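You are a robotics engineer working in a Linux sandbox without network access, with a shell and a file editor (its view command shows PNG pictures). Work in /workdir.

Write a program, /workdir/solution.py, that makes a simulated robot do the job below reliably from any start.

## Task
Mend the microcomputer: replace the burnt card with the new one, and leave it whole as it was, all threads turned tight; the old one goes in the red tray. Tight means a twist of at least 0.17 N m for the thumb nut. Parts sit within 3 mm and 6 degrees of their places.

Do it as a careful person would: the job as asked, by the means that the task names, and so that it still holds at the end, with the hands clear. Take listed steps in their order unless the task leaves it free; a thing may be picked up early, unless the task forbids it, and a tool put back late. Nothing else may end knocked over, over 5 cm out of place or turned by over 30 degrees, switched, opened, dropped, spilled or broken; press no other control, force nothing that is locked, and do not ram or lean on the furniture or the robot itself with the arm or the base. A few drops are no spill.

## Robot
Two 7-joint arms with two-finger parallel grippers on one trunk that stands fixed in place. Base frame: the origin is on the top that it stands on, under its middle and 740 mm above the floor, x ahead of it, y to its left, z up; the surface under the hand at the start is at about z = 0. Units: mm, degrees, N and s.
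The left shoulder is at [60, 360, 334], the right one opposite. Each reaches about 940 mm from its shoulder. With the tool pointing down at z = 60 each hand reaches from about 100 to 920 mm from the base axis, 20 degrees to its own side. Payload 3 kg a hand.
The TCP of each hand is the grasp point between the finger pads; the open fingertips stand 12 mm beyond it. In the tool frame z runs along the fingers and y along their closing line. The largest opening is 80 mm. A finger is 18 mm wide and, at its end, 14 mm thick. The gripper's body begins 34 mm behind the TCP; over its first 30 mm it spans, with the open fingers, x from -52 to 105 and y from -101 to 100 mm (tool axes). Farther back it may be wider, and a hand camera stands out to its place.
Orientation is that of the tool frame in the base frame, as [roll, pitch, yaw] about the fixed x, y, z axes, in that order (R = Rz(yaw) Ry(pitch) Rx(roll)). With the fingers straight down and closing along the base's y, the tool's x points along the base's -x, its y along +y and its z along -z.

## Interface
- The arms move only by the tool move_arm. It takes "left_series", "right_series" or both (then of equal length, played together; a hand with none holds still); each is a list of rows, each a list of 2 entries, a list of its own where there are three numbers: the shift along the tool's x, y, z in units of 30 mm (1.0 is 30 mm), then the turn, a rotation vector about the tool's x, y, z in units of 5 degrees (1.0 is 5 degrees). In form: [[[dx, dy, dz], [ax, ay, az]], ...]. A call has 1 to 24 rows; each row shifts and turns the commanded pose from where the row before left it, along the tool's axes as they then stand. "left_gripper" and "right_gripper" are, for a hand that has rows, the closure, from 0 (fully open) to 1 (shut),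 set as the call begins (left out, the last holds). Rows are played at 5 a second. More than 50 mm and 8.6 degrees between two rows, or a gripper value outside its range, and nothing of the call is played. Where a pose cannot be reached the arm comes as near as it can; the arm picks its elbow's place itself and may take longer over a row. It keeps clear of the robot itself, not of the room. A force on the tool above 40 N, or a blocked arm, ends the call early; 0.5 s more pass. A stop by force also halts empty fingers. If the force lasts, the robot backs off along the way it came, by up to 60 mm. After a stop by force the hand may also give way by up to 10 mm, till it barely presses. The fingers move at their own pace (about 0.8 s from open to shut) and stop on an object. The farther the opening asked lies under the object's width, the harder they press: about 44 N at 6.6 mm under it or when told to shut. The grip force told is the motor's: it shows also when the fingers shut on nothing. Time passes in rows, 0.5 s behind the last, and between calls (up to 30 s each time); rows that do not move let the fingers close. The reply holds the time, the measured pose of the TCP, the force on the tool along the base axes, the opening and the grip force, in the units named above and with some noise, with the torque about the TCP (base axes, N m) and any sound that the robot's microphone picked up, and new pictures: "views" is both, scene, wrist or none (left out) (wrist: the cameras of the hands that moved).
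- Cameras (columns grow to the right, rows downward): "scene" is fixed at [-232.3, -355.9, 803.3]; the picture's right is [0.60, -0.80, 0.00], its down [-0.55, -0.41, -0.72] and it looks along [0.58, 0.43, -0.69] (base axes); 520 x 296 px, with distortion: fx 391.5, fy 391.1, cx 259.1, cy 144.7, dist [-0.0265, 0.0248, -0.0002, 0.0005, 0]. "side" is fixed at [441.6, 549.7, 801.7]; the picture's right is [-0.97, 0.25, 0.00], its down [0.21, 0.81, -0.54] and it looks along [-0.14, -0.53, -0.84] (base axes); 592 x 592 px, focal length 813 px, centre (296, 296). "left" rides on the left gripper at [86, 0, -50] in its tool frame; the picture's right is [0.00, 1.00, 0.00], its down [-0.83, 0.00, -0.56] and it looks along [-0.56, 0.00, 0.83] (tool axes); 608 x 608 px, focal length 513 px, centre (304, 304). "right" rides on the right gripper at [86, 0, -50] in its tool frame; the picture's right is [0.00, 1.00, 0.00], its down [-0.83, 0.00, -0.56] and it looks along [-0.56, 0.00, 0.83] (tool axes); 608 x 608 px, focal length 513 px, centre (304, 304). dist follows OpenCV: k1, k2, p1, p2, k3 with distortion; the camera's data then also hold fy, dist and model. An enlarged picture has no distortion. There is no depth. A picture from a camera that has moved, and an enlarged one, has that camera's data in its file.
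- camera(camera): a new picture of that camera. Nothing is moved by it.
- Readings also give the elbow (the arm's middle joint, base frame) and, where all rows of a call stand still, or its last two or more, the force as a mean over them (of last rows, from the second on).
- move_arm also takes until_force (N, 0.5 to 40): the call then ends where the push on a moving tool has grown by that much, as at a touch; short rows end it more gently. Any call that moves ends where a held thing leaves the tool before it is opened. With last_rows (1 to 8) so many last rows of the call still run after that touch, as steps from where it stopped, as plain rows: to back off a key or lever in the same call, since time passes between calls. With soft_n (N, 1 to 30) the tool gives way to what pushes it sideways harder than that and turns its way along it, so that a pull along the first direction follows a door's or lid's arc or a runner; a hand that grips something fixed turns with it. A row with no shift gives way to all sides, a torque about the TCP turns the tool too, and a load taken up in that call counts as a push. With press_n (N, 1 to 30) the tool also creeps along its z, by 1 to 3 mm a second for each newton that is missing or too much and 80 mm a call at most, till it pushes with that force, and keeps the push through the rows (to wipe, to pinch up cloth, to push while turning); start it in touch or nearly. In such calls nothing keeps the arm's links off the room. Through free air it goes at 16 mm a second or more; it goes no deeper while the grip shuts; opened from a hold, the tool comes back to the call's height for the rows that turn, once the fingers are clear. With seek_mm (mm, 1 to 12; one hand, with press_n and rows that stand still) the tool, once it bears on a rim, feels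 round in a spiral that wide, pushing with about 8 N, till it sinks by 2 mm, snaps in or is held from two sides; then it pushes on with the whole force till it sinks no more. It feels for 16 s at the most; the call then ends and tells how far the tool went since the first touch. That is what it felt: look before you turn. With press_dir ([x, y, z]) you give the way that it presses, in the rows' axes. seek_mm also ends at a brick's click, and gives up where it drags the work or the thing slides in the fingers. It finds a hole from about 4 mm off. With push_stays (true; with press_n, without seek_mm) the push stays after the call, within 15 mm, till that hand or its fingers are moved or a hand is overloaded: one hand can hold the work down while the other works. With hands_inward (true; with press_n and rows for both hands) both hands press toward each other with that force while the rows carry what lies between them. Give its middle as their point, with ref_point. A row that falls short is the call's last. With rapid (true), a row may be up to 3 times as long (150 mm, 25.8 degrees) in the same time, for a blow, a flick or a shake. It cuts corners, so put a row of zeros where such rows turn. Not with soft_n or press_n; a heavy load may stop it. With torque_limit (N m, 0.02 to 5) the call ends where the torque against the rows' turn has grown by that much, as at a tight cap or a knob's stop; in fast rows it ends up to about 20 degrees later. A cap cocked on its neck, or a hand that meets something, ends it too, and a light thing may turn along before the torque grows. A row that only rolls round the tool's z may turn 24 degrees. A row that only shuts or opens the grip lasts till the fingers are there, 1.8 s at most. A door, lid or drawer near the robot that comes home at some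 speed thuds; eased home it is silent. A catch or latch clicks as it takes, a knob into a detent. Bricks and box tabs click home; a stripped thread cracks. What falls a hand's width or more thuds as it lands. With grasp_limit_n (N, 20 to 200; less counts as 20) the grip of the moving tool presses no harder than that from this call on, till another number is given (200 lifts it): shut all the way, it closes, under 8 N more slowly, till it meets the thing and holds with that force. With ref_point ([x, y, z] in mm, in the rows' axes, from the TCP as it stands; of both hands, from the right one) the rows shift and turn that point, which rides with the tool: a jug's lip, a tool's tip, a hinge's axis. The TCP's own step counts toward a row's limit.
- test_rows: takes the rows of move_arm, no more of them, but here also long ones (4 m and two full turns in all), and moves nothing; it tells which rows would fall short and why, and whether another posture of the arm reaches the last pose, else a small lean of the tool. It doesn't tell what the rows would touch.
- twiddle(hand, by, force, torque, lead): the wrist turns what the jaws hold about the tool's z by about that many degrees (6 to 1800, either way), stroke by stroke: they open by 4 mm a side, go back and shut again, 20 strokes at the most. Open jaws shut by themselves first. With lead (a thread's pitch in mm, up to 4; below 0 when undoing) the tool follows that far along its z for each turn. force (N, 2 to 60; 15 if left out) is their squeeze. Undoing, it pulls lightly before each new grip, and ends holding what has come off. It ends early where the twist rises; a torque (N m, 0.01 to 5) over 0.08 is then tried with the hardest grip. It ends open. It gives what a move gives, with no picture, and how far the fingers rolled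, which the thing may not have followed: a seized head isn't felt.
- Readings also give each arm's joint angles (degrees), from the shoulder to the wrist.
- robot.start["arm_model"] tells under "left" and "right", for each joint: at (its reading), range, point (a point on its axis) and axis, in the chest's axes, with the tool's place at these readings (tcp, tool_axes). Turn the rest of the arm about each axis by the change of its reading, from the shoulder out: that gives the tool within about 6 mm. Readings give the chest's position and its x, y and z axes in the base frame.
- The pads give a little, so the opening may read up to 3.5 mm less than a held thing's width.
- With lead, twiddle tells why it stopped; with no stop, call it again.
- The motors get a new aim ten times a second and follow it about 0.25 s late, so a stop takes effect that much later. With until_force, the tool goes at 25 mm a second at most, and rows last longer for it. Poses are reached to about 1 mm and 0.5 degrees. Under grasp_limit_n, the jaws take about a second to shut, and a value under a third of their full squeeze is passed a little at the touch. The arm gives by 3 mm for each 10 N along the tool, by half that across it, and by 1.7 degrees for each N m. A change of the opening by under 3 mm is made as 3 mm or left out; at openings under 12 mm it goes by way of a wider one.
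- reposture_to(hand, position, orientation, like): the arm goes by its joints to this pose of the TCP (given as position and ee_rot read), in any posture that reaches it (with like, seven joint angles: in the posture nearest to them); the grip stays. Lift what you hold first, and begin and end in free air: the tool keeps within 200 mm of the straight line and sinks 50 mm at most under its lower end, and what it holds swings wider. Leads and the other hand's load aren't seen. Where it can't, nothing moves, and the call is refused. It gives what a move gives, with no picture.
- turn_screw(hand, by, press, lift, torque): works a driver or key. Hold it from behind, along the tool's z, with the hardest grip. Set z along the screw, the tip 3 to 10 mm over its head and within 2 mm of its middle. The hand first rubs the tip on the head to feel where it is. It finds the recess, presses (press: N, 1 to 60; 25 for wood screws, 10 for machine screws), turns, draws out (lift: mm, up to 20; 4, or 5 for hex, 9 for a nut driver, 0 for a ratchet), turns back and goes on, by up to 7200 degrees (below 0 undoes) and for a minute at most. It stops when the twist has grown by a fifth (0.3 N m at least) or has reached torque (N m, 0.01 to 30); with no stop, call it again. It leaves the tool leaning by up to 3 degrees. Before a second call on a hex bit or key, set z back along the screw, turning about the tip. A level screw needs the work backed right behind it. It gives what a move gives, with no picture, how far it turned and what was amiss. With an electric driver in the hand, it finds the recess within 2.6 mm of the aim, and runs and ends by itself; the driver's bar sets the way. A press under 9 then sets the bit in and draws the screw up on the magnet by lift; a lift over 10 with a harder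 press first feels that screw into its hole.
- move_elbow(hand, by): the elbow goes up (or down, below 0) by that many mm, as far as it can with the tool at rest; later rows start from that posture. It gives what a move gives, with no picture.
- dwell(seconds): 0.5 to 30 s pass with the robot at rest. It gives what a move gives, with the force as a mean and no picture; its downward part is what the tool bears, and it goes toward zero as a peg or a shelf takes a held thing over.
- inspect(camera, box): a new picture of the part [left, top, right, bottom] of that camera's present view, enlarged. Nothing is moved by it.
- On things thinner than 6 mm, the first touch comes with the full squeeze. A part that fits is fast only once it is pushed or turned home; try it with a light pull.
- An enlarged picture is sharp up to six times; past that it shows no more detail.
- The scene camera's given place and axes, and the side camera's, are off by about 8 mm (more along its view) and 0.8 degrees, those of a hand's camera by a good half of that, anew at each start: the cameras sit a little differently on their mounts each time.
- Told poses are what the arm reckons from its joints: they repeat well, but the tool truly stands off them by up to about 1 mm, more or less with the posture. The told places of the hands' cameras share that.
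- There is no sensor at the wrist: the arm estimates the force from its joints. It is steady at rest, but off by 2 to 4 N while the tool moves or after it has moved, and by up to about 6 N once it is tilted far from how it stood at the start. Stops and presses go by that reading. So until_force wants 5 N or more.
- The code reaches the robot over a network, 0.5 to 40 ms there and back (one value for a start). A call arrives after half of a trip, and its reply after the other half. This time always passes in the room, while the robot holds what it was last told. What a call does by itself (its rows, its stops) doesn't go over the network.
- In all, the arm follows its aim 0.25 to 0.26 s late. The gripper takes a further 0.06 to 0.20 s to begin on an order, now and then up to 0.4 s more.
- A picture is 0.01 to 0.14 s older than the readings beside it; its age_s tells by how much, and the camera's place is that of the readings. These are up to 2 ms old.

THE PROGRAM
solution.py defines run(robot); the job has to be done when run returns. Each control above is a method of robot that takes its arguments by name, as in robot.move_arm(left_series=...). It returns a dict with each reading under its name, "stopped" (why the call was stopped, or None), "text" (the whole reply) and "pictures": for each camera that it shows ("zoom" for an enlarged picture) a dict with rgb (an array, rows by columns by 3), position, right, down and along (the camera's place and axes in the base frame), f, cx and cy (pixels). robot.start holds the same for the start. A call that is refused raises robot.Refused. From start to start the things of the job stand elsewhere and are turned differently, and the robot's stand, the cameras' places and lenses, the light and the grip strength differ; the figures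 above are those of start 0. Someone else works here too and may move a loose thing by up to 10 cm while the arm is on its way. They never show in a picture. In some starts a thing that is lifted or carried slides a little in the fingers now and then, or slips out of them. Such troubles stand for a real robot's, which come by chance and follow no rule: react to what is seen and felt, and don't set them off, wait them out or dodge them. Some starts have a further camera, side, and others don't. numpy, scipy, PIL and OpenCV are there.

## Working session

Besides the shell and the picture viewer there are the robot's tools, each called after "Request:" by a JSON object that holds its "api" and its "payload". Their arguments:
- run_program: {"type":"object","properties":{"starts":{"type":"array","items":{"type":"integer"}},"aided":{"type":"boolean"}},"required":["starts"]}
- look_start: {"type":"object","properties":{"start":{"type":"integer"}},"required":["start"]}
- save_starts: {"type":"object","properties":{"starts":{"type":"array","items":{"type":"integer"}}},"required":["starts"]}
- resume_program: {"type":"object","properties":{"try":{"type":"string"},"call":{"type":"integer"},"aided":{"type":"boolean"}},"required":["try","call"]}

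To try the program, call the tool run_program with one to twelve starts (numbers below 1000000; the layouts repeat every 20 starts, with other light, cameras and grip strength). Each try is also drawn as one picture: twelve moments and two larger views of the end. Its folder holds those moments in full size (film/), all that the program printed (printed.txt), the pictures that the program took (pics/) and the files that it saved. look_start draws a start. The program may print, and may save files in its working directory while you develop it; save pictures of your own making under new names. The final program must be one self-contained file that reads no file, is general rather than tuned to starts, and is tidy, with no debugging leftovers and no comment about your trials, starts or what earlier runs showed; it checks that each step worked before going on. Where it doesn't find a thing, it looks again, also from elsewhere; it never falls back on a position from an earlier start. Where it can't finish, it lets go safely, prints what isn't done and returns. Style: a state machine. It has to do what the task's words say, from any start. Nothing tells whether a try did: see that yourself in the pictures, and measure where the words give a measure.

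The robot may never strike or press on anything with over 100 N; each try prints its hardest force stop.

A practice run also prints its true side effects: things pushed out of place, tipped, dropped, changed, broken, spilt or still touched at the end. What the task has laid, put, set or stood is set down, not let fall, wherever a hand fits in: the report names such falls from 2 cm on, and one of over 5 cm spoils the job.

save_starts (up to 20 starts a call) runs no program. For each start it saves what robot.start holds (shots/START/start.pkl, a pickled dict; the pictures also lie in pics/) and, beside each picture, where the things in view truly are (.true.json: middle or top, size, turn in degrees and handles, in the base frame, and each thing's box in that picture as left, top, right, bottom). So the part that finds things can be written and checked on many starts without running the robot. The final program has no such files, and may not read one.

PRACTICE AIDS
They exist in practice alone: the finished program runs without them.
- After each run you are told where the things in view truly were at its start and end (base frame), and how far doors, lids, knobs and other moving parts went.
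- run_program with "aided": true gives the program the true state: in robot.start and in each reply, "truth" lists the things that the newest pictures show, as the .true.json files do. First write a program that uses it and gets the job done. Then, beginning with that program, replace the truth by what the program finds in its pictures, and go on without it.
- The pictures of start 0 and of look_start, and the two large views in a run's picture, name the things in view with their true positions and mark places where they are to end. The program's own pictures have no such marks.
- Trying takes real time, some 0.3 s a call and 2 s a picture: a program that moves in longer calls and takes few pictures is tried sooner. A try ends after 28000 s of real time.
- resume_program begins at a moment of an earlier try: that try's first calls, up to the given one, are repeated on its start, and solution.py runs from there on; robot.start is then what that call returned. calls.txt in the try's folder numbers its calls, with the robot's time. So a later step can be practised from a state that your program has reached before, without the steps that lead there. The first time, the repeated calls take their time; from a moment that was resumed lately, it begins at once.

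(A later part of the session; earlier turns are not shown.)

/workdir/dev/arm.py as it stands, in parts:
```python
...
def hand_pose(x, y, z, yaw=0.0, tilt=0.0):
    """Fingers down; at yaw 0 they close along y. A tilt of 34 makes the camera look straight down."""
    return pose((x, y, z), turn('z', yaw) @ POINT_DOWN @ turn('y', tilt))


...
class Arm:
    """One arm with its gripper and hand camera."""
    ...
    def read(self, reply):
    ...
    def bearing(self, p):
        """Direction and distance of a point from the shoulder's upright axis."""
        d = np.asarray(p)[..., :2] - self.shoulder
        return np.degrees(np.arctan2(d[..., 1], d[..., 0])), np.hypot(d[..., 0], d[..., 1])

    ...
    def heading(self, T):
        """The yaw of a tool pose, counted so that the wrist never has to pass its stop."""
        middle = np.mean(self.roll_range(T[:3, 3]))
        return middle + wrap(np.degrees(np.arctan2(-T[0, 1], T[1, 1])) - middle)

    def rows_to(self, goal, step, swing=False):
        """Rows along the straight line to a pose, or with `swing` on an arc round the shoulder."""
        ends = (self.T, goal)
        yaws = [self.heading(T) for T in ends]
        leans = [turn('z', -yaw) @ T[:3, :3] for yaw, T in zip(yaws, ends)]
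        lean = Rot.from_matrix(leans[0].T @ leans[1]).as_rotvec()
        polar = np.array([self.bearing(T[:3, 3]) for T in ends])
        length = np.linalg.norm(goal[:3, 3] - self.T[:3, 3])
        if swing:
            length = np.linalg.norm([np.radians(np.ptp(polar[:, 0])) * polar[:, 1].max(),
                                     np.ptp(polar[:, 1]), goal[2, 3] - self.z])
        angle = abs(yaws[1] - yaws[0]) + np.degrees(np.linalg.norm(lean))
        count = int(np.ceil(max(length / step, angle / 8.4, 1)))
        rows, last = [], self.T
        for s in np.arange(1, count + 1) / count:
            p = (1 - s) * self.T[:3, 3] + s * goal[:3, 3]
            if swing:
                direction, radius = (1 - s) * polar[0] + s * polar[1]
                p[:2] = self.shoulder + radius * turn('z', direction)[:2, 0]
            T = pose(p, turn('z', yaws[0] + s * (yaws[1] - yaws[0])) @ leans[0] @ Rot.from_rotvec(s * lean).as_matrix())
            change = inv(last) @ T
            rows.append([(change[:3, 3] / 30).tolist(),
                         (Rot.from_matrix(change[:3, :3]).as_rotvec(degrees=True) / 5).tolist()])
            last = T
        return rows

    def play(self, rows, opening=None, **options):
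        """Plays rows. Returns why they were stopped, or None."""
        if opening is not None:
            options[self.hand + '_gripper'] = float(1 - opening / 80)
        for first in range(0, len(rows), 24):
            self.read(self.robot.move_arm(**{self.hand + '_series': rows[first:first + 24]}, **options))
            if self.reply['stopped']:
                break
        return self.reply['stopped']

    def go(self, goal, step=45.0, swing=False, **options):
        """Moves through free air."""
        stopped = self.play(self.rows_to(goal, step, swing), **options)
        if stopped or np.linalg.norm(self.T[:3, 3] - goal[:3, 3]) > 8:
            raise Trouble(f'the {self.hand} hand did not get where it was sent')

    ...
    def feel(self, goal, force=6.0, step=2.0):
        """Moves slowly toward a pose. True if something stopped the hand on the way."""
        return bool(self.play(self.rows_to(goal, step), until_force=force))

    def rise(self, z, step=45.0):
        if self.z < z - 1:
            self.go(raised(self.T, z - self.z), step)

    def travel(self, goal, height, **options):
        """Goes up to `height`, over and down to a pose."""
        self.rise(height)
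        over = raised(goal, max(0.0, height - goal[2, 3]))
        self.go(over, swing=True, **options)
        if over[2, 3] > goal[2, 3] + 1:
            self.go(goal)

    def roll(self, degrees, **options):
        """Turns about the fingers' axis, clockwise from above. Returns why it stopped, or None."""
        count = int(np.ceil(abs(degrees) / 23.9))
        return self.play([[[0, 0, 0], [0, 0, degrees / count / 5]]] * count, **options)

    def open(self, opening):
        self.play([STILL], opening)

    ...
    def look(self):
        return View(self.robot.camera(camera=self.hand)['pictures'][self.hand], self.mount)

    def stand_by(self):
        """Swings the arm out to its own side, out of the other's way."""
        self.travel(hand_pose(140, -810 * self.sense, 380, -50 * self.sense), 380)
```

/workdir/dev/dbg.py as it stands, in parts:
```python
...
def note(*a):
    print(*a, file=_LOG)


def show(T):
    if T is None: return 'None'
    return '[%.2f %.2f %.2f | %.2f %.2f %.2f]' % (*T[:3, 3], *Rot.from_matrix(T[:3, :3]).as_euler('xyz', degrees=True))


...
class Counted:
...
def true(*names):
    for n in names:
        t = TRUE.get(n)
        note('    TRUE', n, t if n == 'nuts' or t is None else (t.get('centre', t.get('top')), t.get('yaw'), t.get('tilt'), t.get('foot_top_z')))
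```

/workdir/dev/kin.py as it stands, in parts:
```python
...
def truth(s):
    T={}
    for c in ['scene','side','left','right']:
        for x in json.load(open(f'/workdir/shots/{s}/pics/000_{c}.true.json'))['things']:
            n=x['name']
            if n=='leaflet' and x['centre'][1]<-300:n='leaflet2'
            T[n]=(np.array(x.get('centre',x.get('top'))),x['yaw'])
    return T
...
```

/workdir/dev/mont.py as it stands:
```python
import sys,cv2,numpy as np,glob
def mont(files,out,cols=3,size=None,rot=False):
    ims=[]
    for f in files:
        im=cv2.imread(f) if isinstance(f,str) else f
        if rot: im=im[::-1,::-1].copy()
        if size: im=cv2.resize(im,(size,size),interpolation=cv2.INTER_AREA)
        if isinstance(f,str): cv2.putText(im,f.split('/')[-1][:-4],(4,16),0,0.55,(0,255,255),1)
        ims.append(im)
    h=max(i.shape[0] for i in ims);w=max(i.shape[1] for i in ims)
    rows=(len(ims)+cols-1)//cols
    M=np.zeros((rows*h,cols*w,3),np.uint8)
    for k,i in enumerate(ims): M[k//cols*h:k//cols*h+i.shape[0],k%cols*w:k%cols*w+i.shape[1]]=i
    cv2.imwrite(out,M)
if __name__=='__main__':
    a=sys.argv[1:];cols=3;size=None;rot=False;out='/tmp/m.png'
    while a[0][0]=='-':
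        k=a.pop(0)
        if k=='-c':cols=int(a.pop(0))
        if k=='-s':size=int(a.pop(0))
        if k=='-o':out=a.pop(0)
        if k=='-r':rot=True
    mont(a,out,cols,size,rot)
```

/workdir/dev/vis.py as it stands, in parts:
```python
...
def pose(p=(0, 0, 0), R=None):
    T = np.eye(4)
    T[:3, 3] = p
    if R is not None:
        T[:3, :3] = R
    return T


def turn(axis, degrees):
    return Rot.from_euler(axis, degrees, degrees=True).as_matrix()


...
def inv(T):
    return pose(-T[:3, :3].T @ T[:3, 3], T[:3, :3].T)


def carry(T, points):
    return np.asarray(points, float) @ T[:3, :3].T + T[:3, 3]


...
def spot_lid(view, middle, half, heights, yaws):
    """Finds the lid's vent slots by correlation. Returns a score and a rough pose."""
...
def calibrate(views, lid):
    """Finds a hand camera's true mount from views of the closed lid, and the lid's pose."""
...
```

View /tmp/m.png

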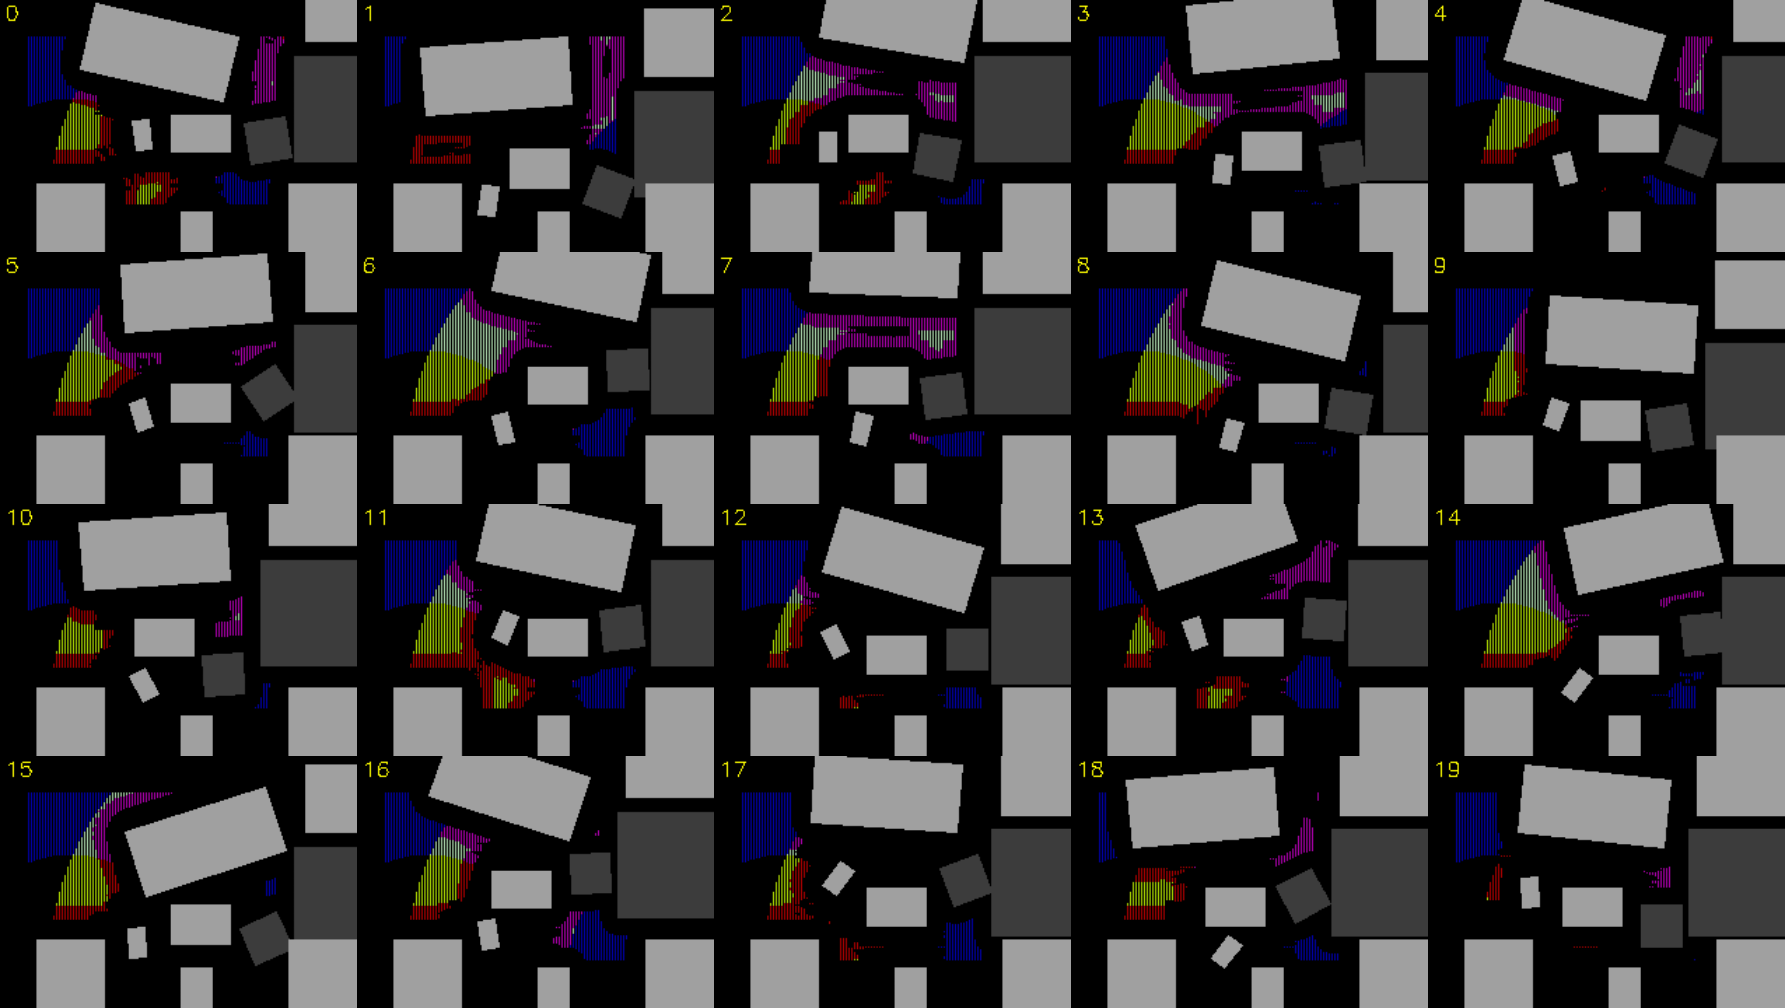

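```bash
cd /workdir && ls runs/007_start0/pics | head -20 | tr '\n' ' '; python dev/mont.py -r -c 4 -s 400 $(for d in runs/007_start*; do ls $d/pics/*_left.png | sed -n '2,3p'; done) $(for s in 1 11 15 18; do ls runs/005_start$s/pics/*_left.png | sed -n 2p; done)
```

```text
000_left.json 000_left.png 000_right.json 000_right.png 000_scene.json 000_scene.png 000_side.json 000_side.png 006_left.json 006_left.png 008_left.json 008_left.png 012_left.json 012_left.png 014_left.json 014_left.png 016_left.json 016_left.png 019_left.json 019_left.png 
```

View /tmp/m.png

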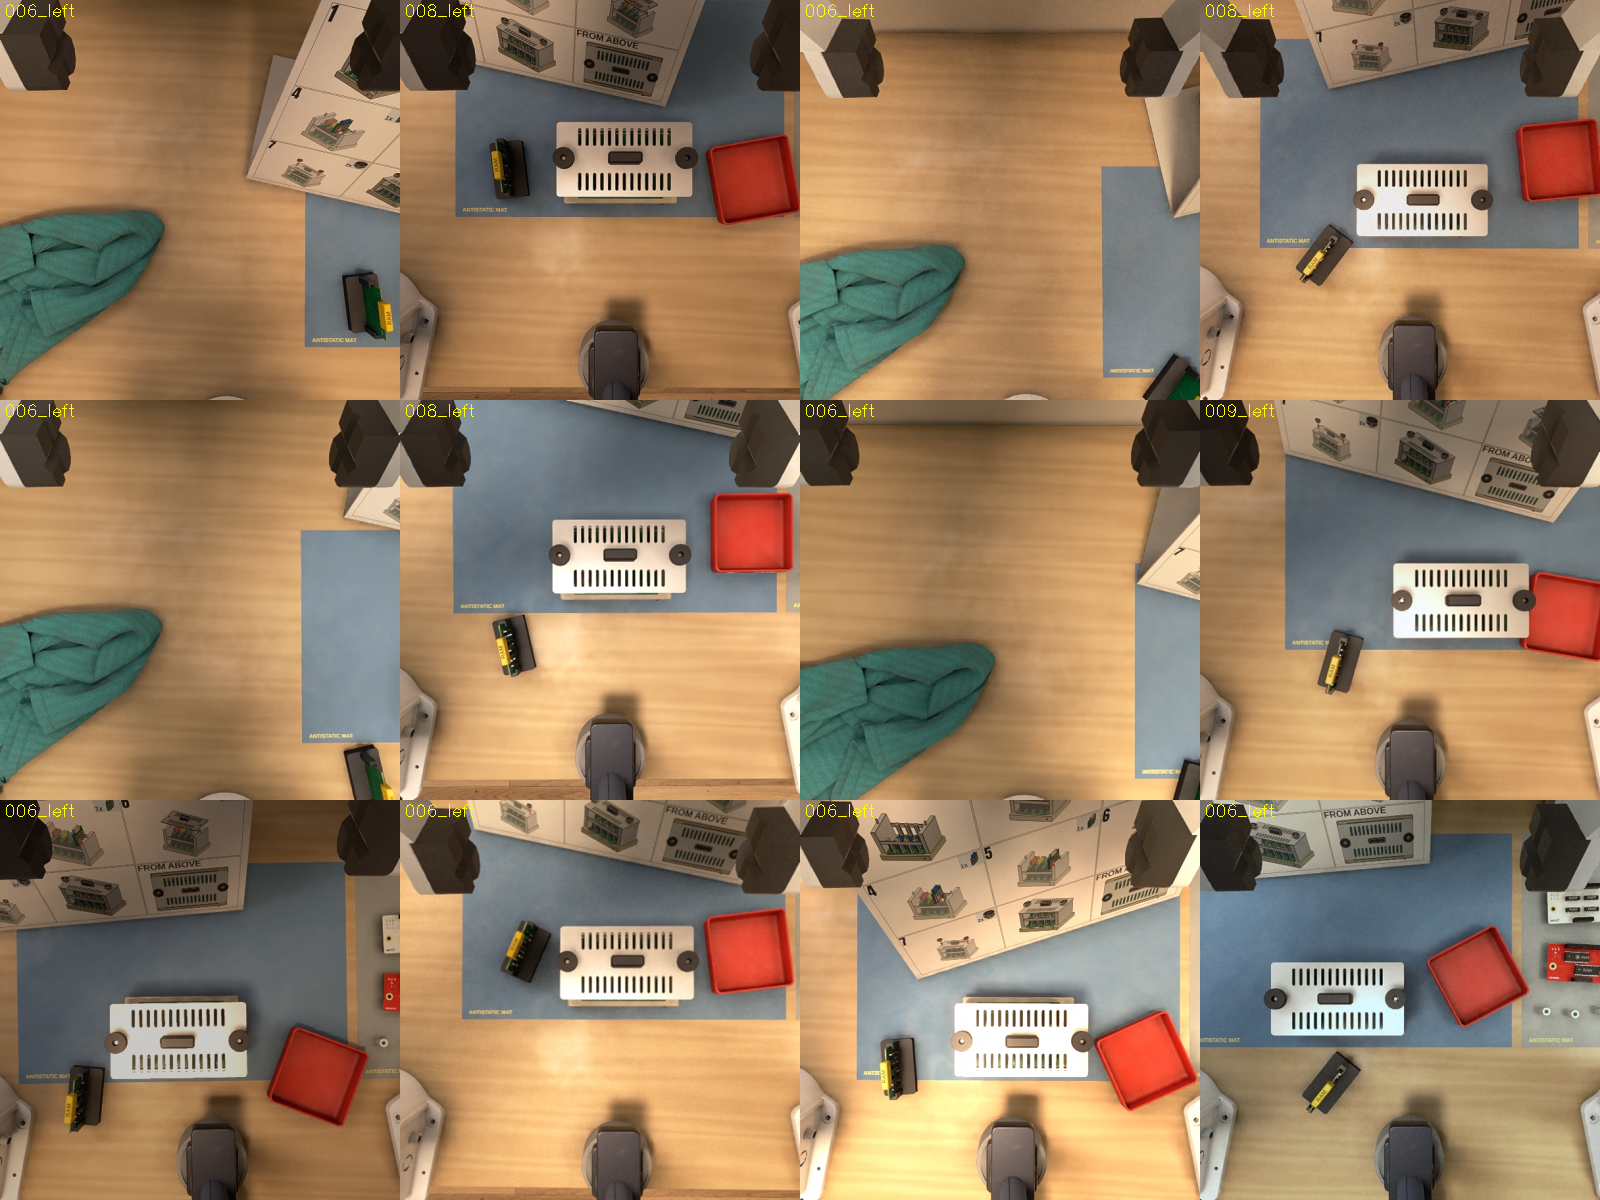

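```bash
cd /workdir/dev && python - <<'EOF'
from kin import *
for s in range(20):
    T=truth(s);c=T['cage lid'][0];n,ny=T['new card'];t,ty=T['red tray'];l,ly=T['leaflet']
    def r(p): return '%3d/%3d'%(np.hypot(p[0]-60,p[1]-360),np.hypot(p[0]-60,p[1]+360))
    print('%2d'%s,'cage',c[:2],'lid',r(c),'slot',r(c+[0,14,0]),'Lnut',r(c+[0,72,0]),'Rnut',r(c+[0,-72,0]),'stand',r(n),'tray',r(t),t[:2],ty%90,'leaf',l[:2],ly+90)
EOF
```

```text
 0 cage [280. -10.] lid 430/413 slot 418/425 Lnut 370/475 Rnut 493/354 stand 297/558 tray 599/253 [ 260. -205.] 10.0 leaf [511. 106.] -13.0
 1 cage [180.  40.] lid 341/417 slot 328/431 Lnut 275/487 Rnut 409/349 stand 176/546 tray 519/210 [ 114. -157.] 69.0 leaf [444. 163.] 4.0
 2 cage [280.  90.] lid 348/500 slot 337/513 Lnut 295/566 Rnut 406/437 stand 219/622 tray 461/323 [213. -75.] 79.0 leaf [616.  37.] -10.0
 3 cage [230. -10.] lid 407/389 slot 394/401 Lnut 343/454 Rnut 473/325 stand 260/502 tray 590/198 [ 195. -215.] 8.0 leaf [570.  14.] 6.0
 4 cage [280. -10.] lid 430/413 slot 418/425 Lnut 370/475 Rnut 493/354 stand 224/543 tray 574/241 [ 230. -189.] 70.0 leaf [525. 114.] -16.0
 5 cage [230. -10.] lid 407/389 slot 394/401 Lnut 343/454 Rnut 473/325 stand 243/535 tray 600/251 [ 259. -207.] 34.0 leaf [544.   1.] 4.0
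 6 cage [280. -10.] lid 430/413 slot 418/425 Lnut 370/475 Rnut 493/354 stand 236/513 tray 630/302 [ 324. -213.] 1.0 leaf [602. -51.] -12.0
 7 cage [280.  90.] lid 348/500 slot 337/513 Lnut 295/566 Rnut 406/437 stand 239/510 tray 491/326 [249. -94.] 8.0 leaf [637.  73.] -2.0
 8 cage [230. -60.] lid 453/344 slot 440/357 Lnut 387/409 Rnut 520/284 stand 268/469 tray 608/194 [ 206. -231.] 80.0 leaf [494. -38.] -14.0
 9 cage [180.  40.] lid 341/417 slot 328/431 Lnut 275/487 Rnut 409/349 stand 213/573 tray 497/253 [ 161. -127.] 10.0 leaf [426.   8.] -4.0
10 cage [280.  90.] lid 348/500 slot 337/513 Lnut 295/566 Rnut 406/437 stand 226/516 tray 451/305 [174. -77.] 3.0 leaf [527. 119.] 4.0
11 cage [280. -10.] lid 430/413 slot 418/425 Lnut 370/475 Rnut 493/354 stand 333/556 tray 607/295 [ 306. -196.] 7.0 leaf [549.  -6.] -12.0
12 cage [230.  40.] lid 362/434 slot 350/447 Lnut 300/501 Rnut 427/369 stand 254/611 tray 554/272 [ 247. -162.] 0.0 leaf [501.  22.] -16.0
13 cage [280.  40.] lid 388/456 slot 376/468 Lnut 331/520 Rnut 449/394 stand 277/612 tray 587/337 [ 332. -161.] 86.0 leaf [577. 145.] 19.0
14 cage [230. -10.] lid 407/389 slot 394/401 Lnut 343/454 Rnut 473/325 stand 239/503 tray 625/268 [ 290. -222.] 6.0 leaf [544. -53.] 13.0
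15 cage [180. -10.] lid 388/370 slot 375/383 Lnut 321/438 Rnut 458/302 stand 200/535 tray 564/179 [ 140. -199.] 24.0 leaf [417. -26.] 18.0
16 cage [280.  90.] lid 348/500 slot 337/513 Lnut 295/566 Rnut 406/437 stand 197/552 tray 536/367 [ 326. -106.] 2.0 leaf [575. 127.] -18.0
17 cage [230.  40.] lid 362/434 slot 350/447 Lnut 300/501 Rnut 427/369 stand 296/619 tray 573/317 [ 305. -158.] 21.0 leaf [553.  69.] -4.0
18 cage [230.  90.] lid 319/481 slot 307/494 Lnut 260/548 Rnut 381/414 stand 246/478 tray 504/328 [ 263. -102.] 28.0 leaf [515. 185.] 5.0
19 cage [230.  90.] lid 319/481 slot 307/494 Lnut 260/548 Rnut 381/414 stand 229/665 tray 481/278 [ 176. -107.] 0.0 leaf [517.  86.] -6.0
```

```bash
cd /workdir && python dev/mont.py -c 3 -o /tmp/m2.png shots/{0,1,8,15,18,19}/pics/000_scene.png; python dev/mont.py -r -c 4 -s 400 $(ls runs/007_start8/pics/*_left.png | sed -n '7,18p')
```

```text
(no output)
```

View /tmp/m2.png

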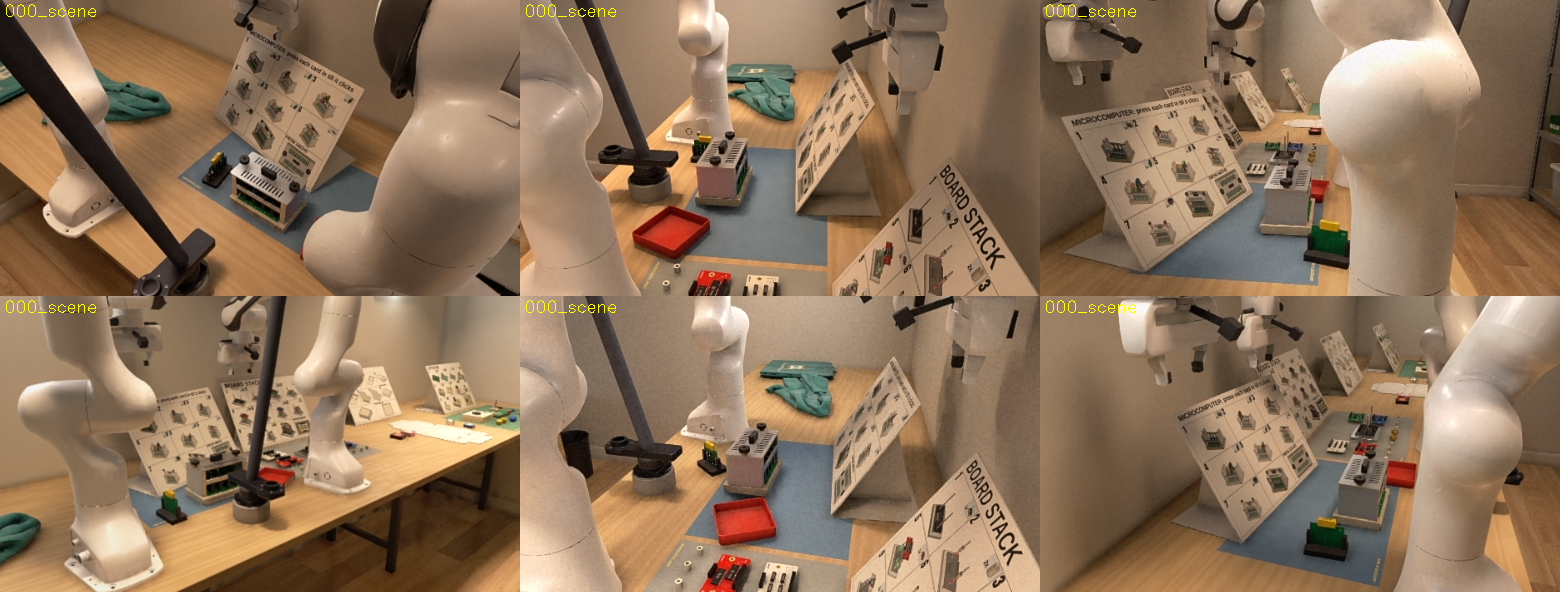

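View /tmp/m.png

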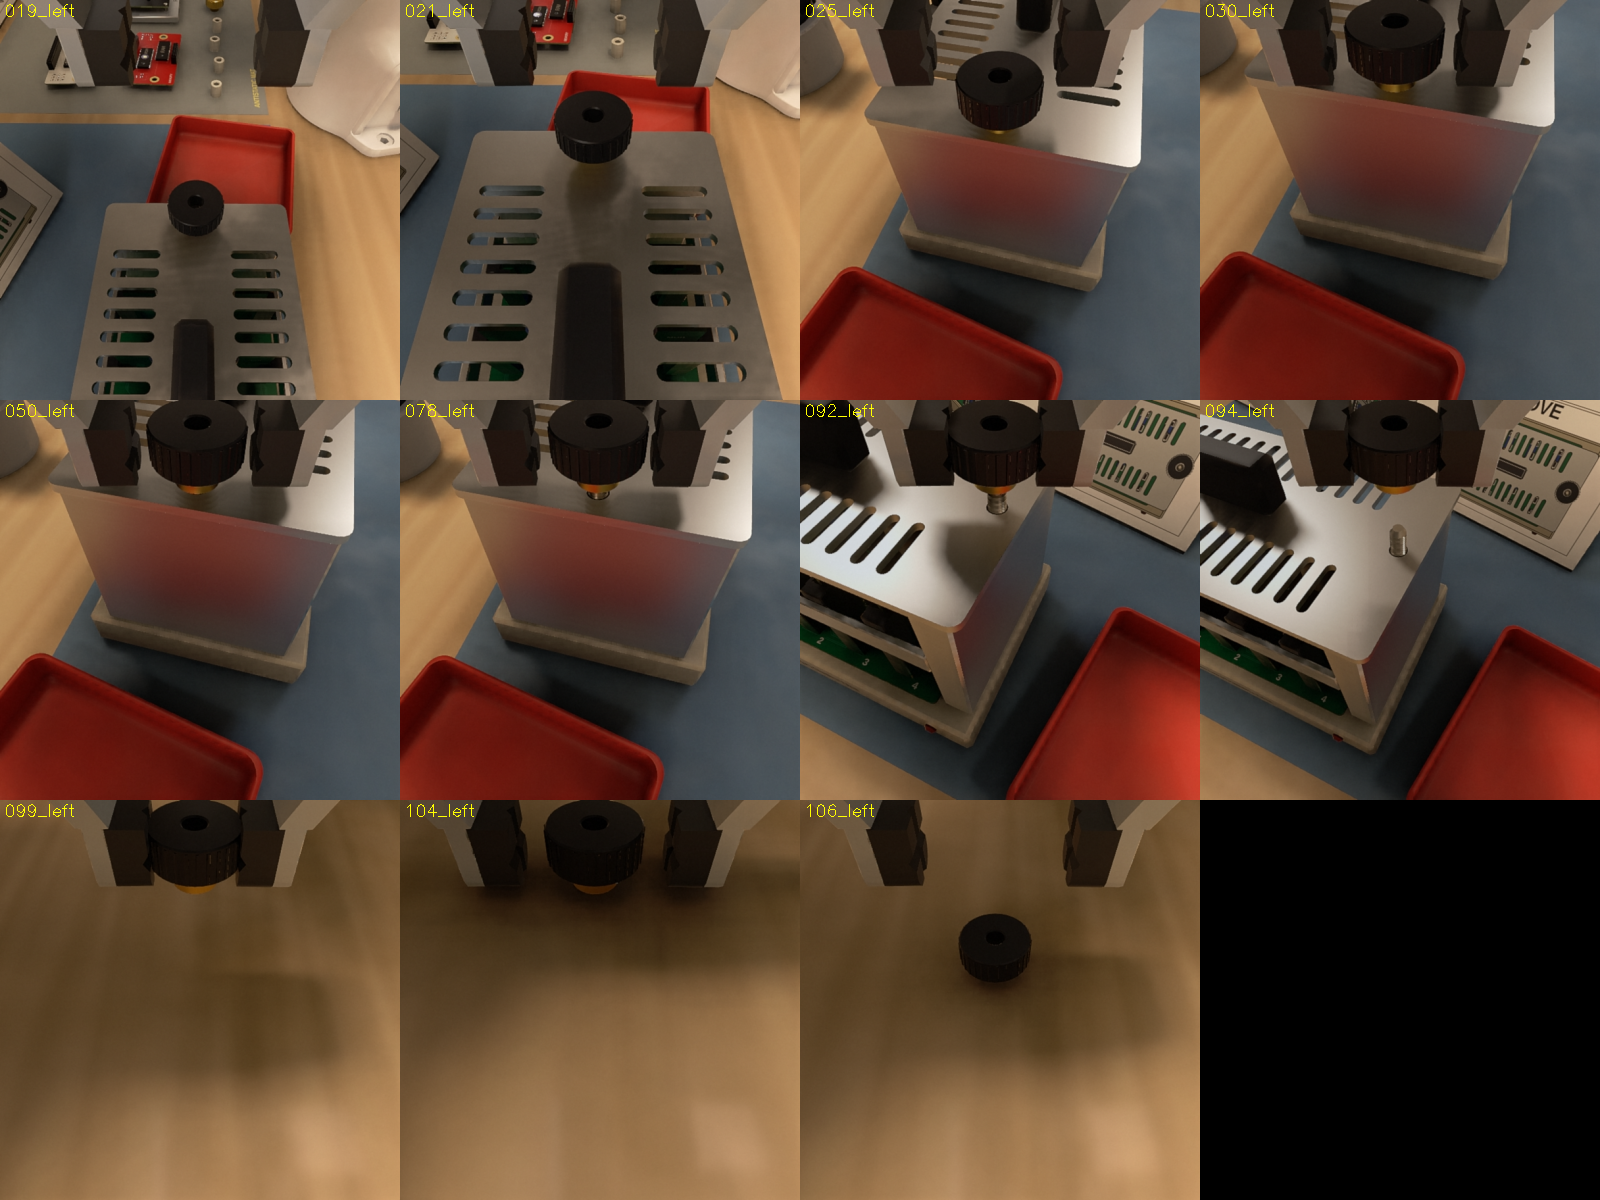

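```bash
cd /workdir/dev && python - <<'EOF'
s=open('arm.py').read()
a=s.index("    def rows_to(");b=s.index("    def play(")
s=s[:a]+'''    def posture(self, T):
        """Joint angles for a tool pose with the elbow uppermost."""
        upper, fore = 326.6, 392.8
        wrist = carry(T, (0, 0, -207))
        direction, radius = self.bearing(wrist)
        out, up = radius - 88, wrist[2] - 334
        span = np.clip(np.hypot(out, up), 100, upper + fore - 1)
        lift = np.degrees(np.arctan2(out, up) - np.arccos((upper ** 2 + span ** 2 - fore ** 2) / (2 * upper * span))) - 14.6
        bend = 206.7 - np.degrees(np.arccos((upper ** 2 + fore ** 2 - span ** 2) / (2 * upper * fore)))
        return [self.sense * direction, lift, 0, bend, 0, 180 - lift - bend, self.sense * (direction - self.heading(T))]

    def rows_to(self, goal, step):
        """Rows along the straight line to a pose."""
        ends = (self.T, goal)
        yaws = [self.heading(T) for T in ends]
        leans = [turn('z', -yaw) @ T[:3, :3] for yaw, T in zip(yaws, ends)]
        lean = Rot.from_matrix(leans[0].T @ leans[1]).as_rotvec()
        angle = abs(yaws[1] - yaws[0]) + np.degrees(np.linalg.norm(lean))
        count = int(np.ceil(max(np.linalg.norm(goal[:3, 3] - self.T[:3, 3]) / step, angle / 8.4, 1)))
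        rows, last = [], self.T
        for s in np.arange(1, count + 1) / count:
            T = pose((1 - s) * self.T[:3, 3] + s * goal[:3, 3],
                     turn('z', (1 - s) * yaws[0] + s * yaws[1]) @ leans[0] @ Rot.from_rotvec(s * lean).as_matrix())
            change = inv(last) @ T
            rows.append([(change[:3, 3] / 30).tolist(),
                         (Rot.from_matrix(change[:3, :3]).as_rotvec(degrees=True) / 5).tolist()])
            last = T
        return rows

'''+s[b:]
s=s.replace("def go(self, goal, step=45.0, swing=False, **options):","def go(self, goal, step=45.0, **options):").replace("self.rows_to(goal, step, swing)","self.rows_to(goal, step)")
a=s.index("    def travel(");b=s.index("    def roll(")
s=s[:a]+'''    def swing(self, goal):
        """Moves by the joints, high over everything, into the posture with the elbow uppermost."""
        self.read(self.robot.reposture_to(
            hand=self.hand, position=goal[:3, 3].tolist(), like=[float(q) for q in self.posture(goal)],
            orientation=Rot.from_matrix(goal[:3, :3]).as_euler('xyz', degrees=True).tolist()))

    def round_shoulder(self, direction, radius, z=400.0):
        x, y = self.shoulder + radius * turn('z', direction * self.sense)[:2, 0]
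        return hand_pose(x, y, z, direction * self.sense)

'''+s[b:]
a=s.index("    def stand_by(")
s=s[:a]+'''    def stand_by(self):
        """Swings the arm out to its own side, out of the other's way."""
        self.rise(380)
        self.swing(self.round_shoulder(0, 380))
        self.swing(self.round_shoulder(-85, 480))

    def step_in(self):
        self.swing(self.round_shoulder(0, 380))
'''
open('arm.py','w').write(s)
EOF
cat > e6.py <<'EOF'


def run(robot):
    robot = Counted(robot)
    L, R = Arm(robot, 'left'), Arm(robot, 'right')
    L.rise(400); R.stand_by()
    views = []
    for x, y in ((390, 370), (320, 130), (300, -110)):
        L.swing(hand_pose(x, y, 430, 0, 34)); views.append(L.look())
    score, lid = spot_lid(views[1], (230, 15), 150, [105], np.arange(-90, 90, 3.))
    note(score, show(lid))
    x, y = lid[:2, 3]
    L.swing(hand_pose(x, y, 330, 0))
    L.go(hand_pose(x, y, 220, 0))
    views = [L.look()]
    for _ in range(2):
        L.roll(90); views.append(L.look())
    L.mount, lid = calibrate(views, lid)
    note('mount', show(L.mount), 'lid', show(lid)); true('cage lid', 'nuts')
    L.roll(-90)
    L.go(hand_pose(x, y + 14, 150, -90))
    L.stand_by(); R.step_in()
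    R.swing(hand_pose(x, y, 330, 90))
    R.swing(hand_pose(240, 340, 330, 90))
    R.go(hand_pose(240, 340, 100, 90))
    R.stand_by()
EOF
cat vis.py dbg.py arm.py e6.py > ../solution.py
```

```text
(no output)
```

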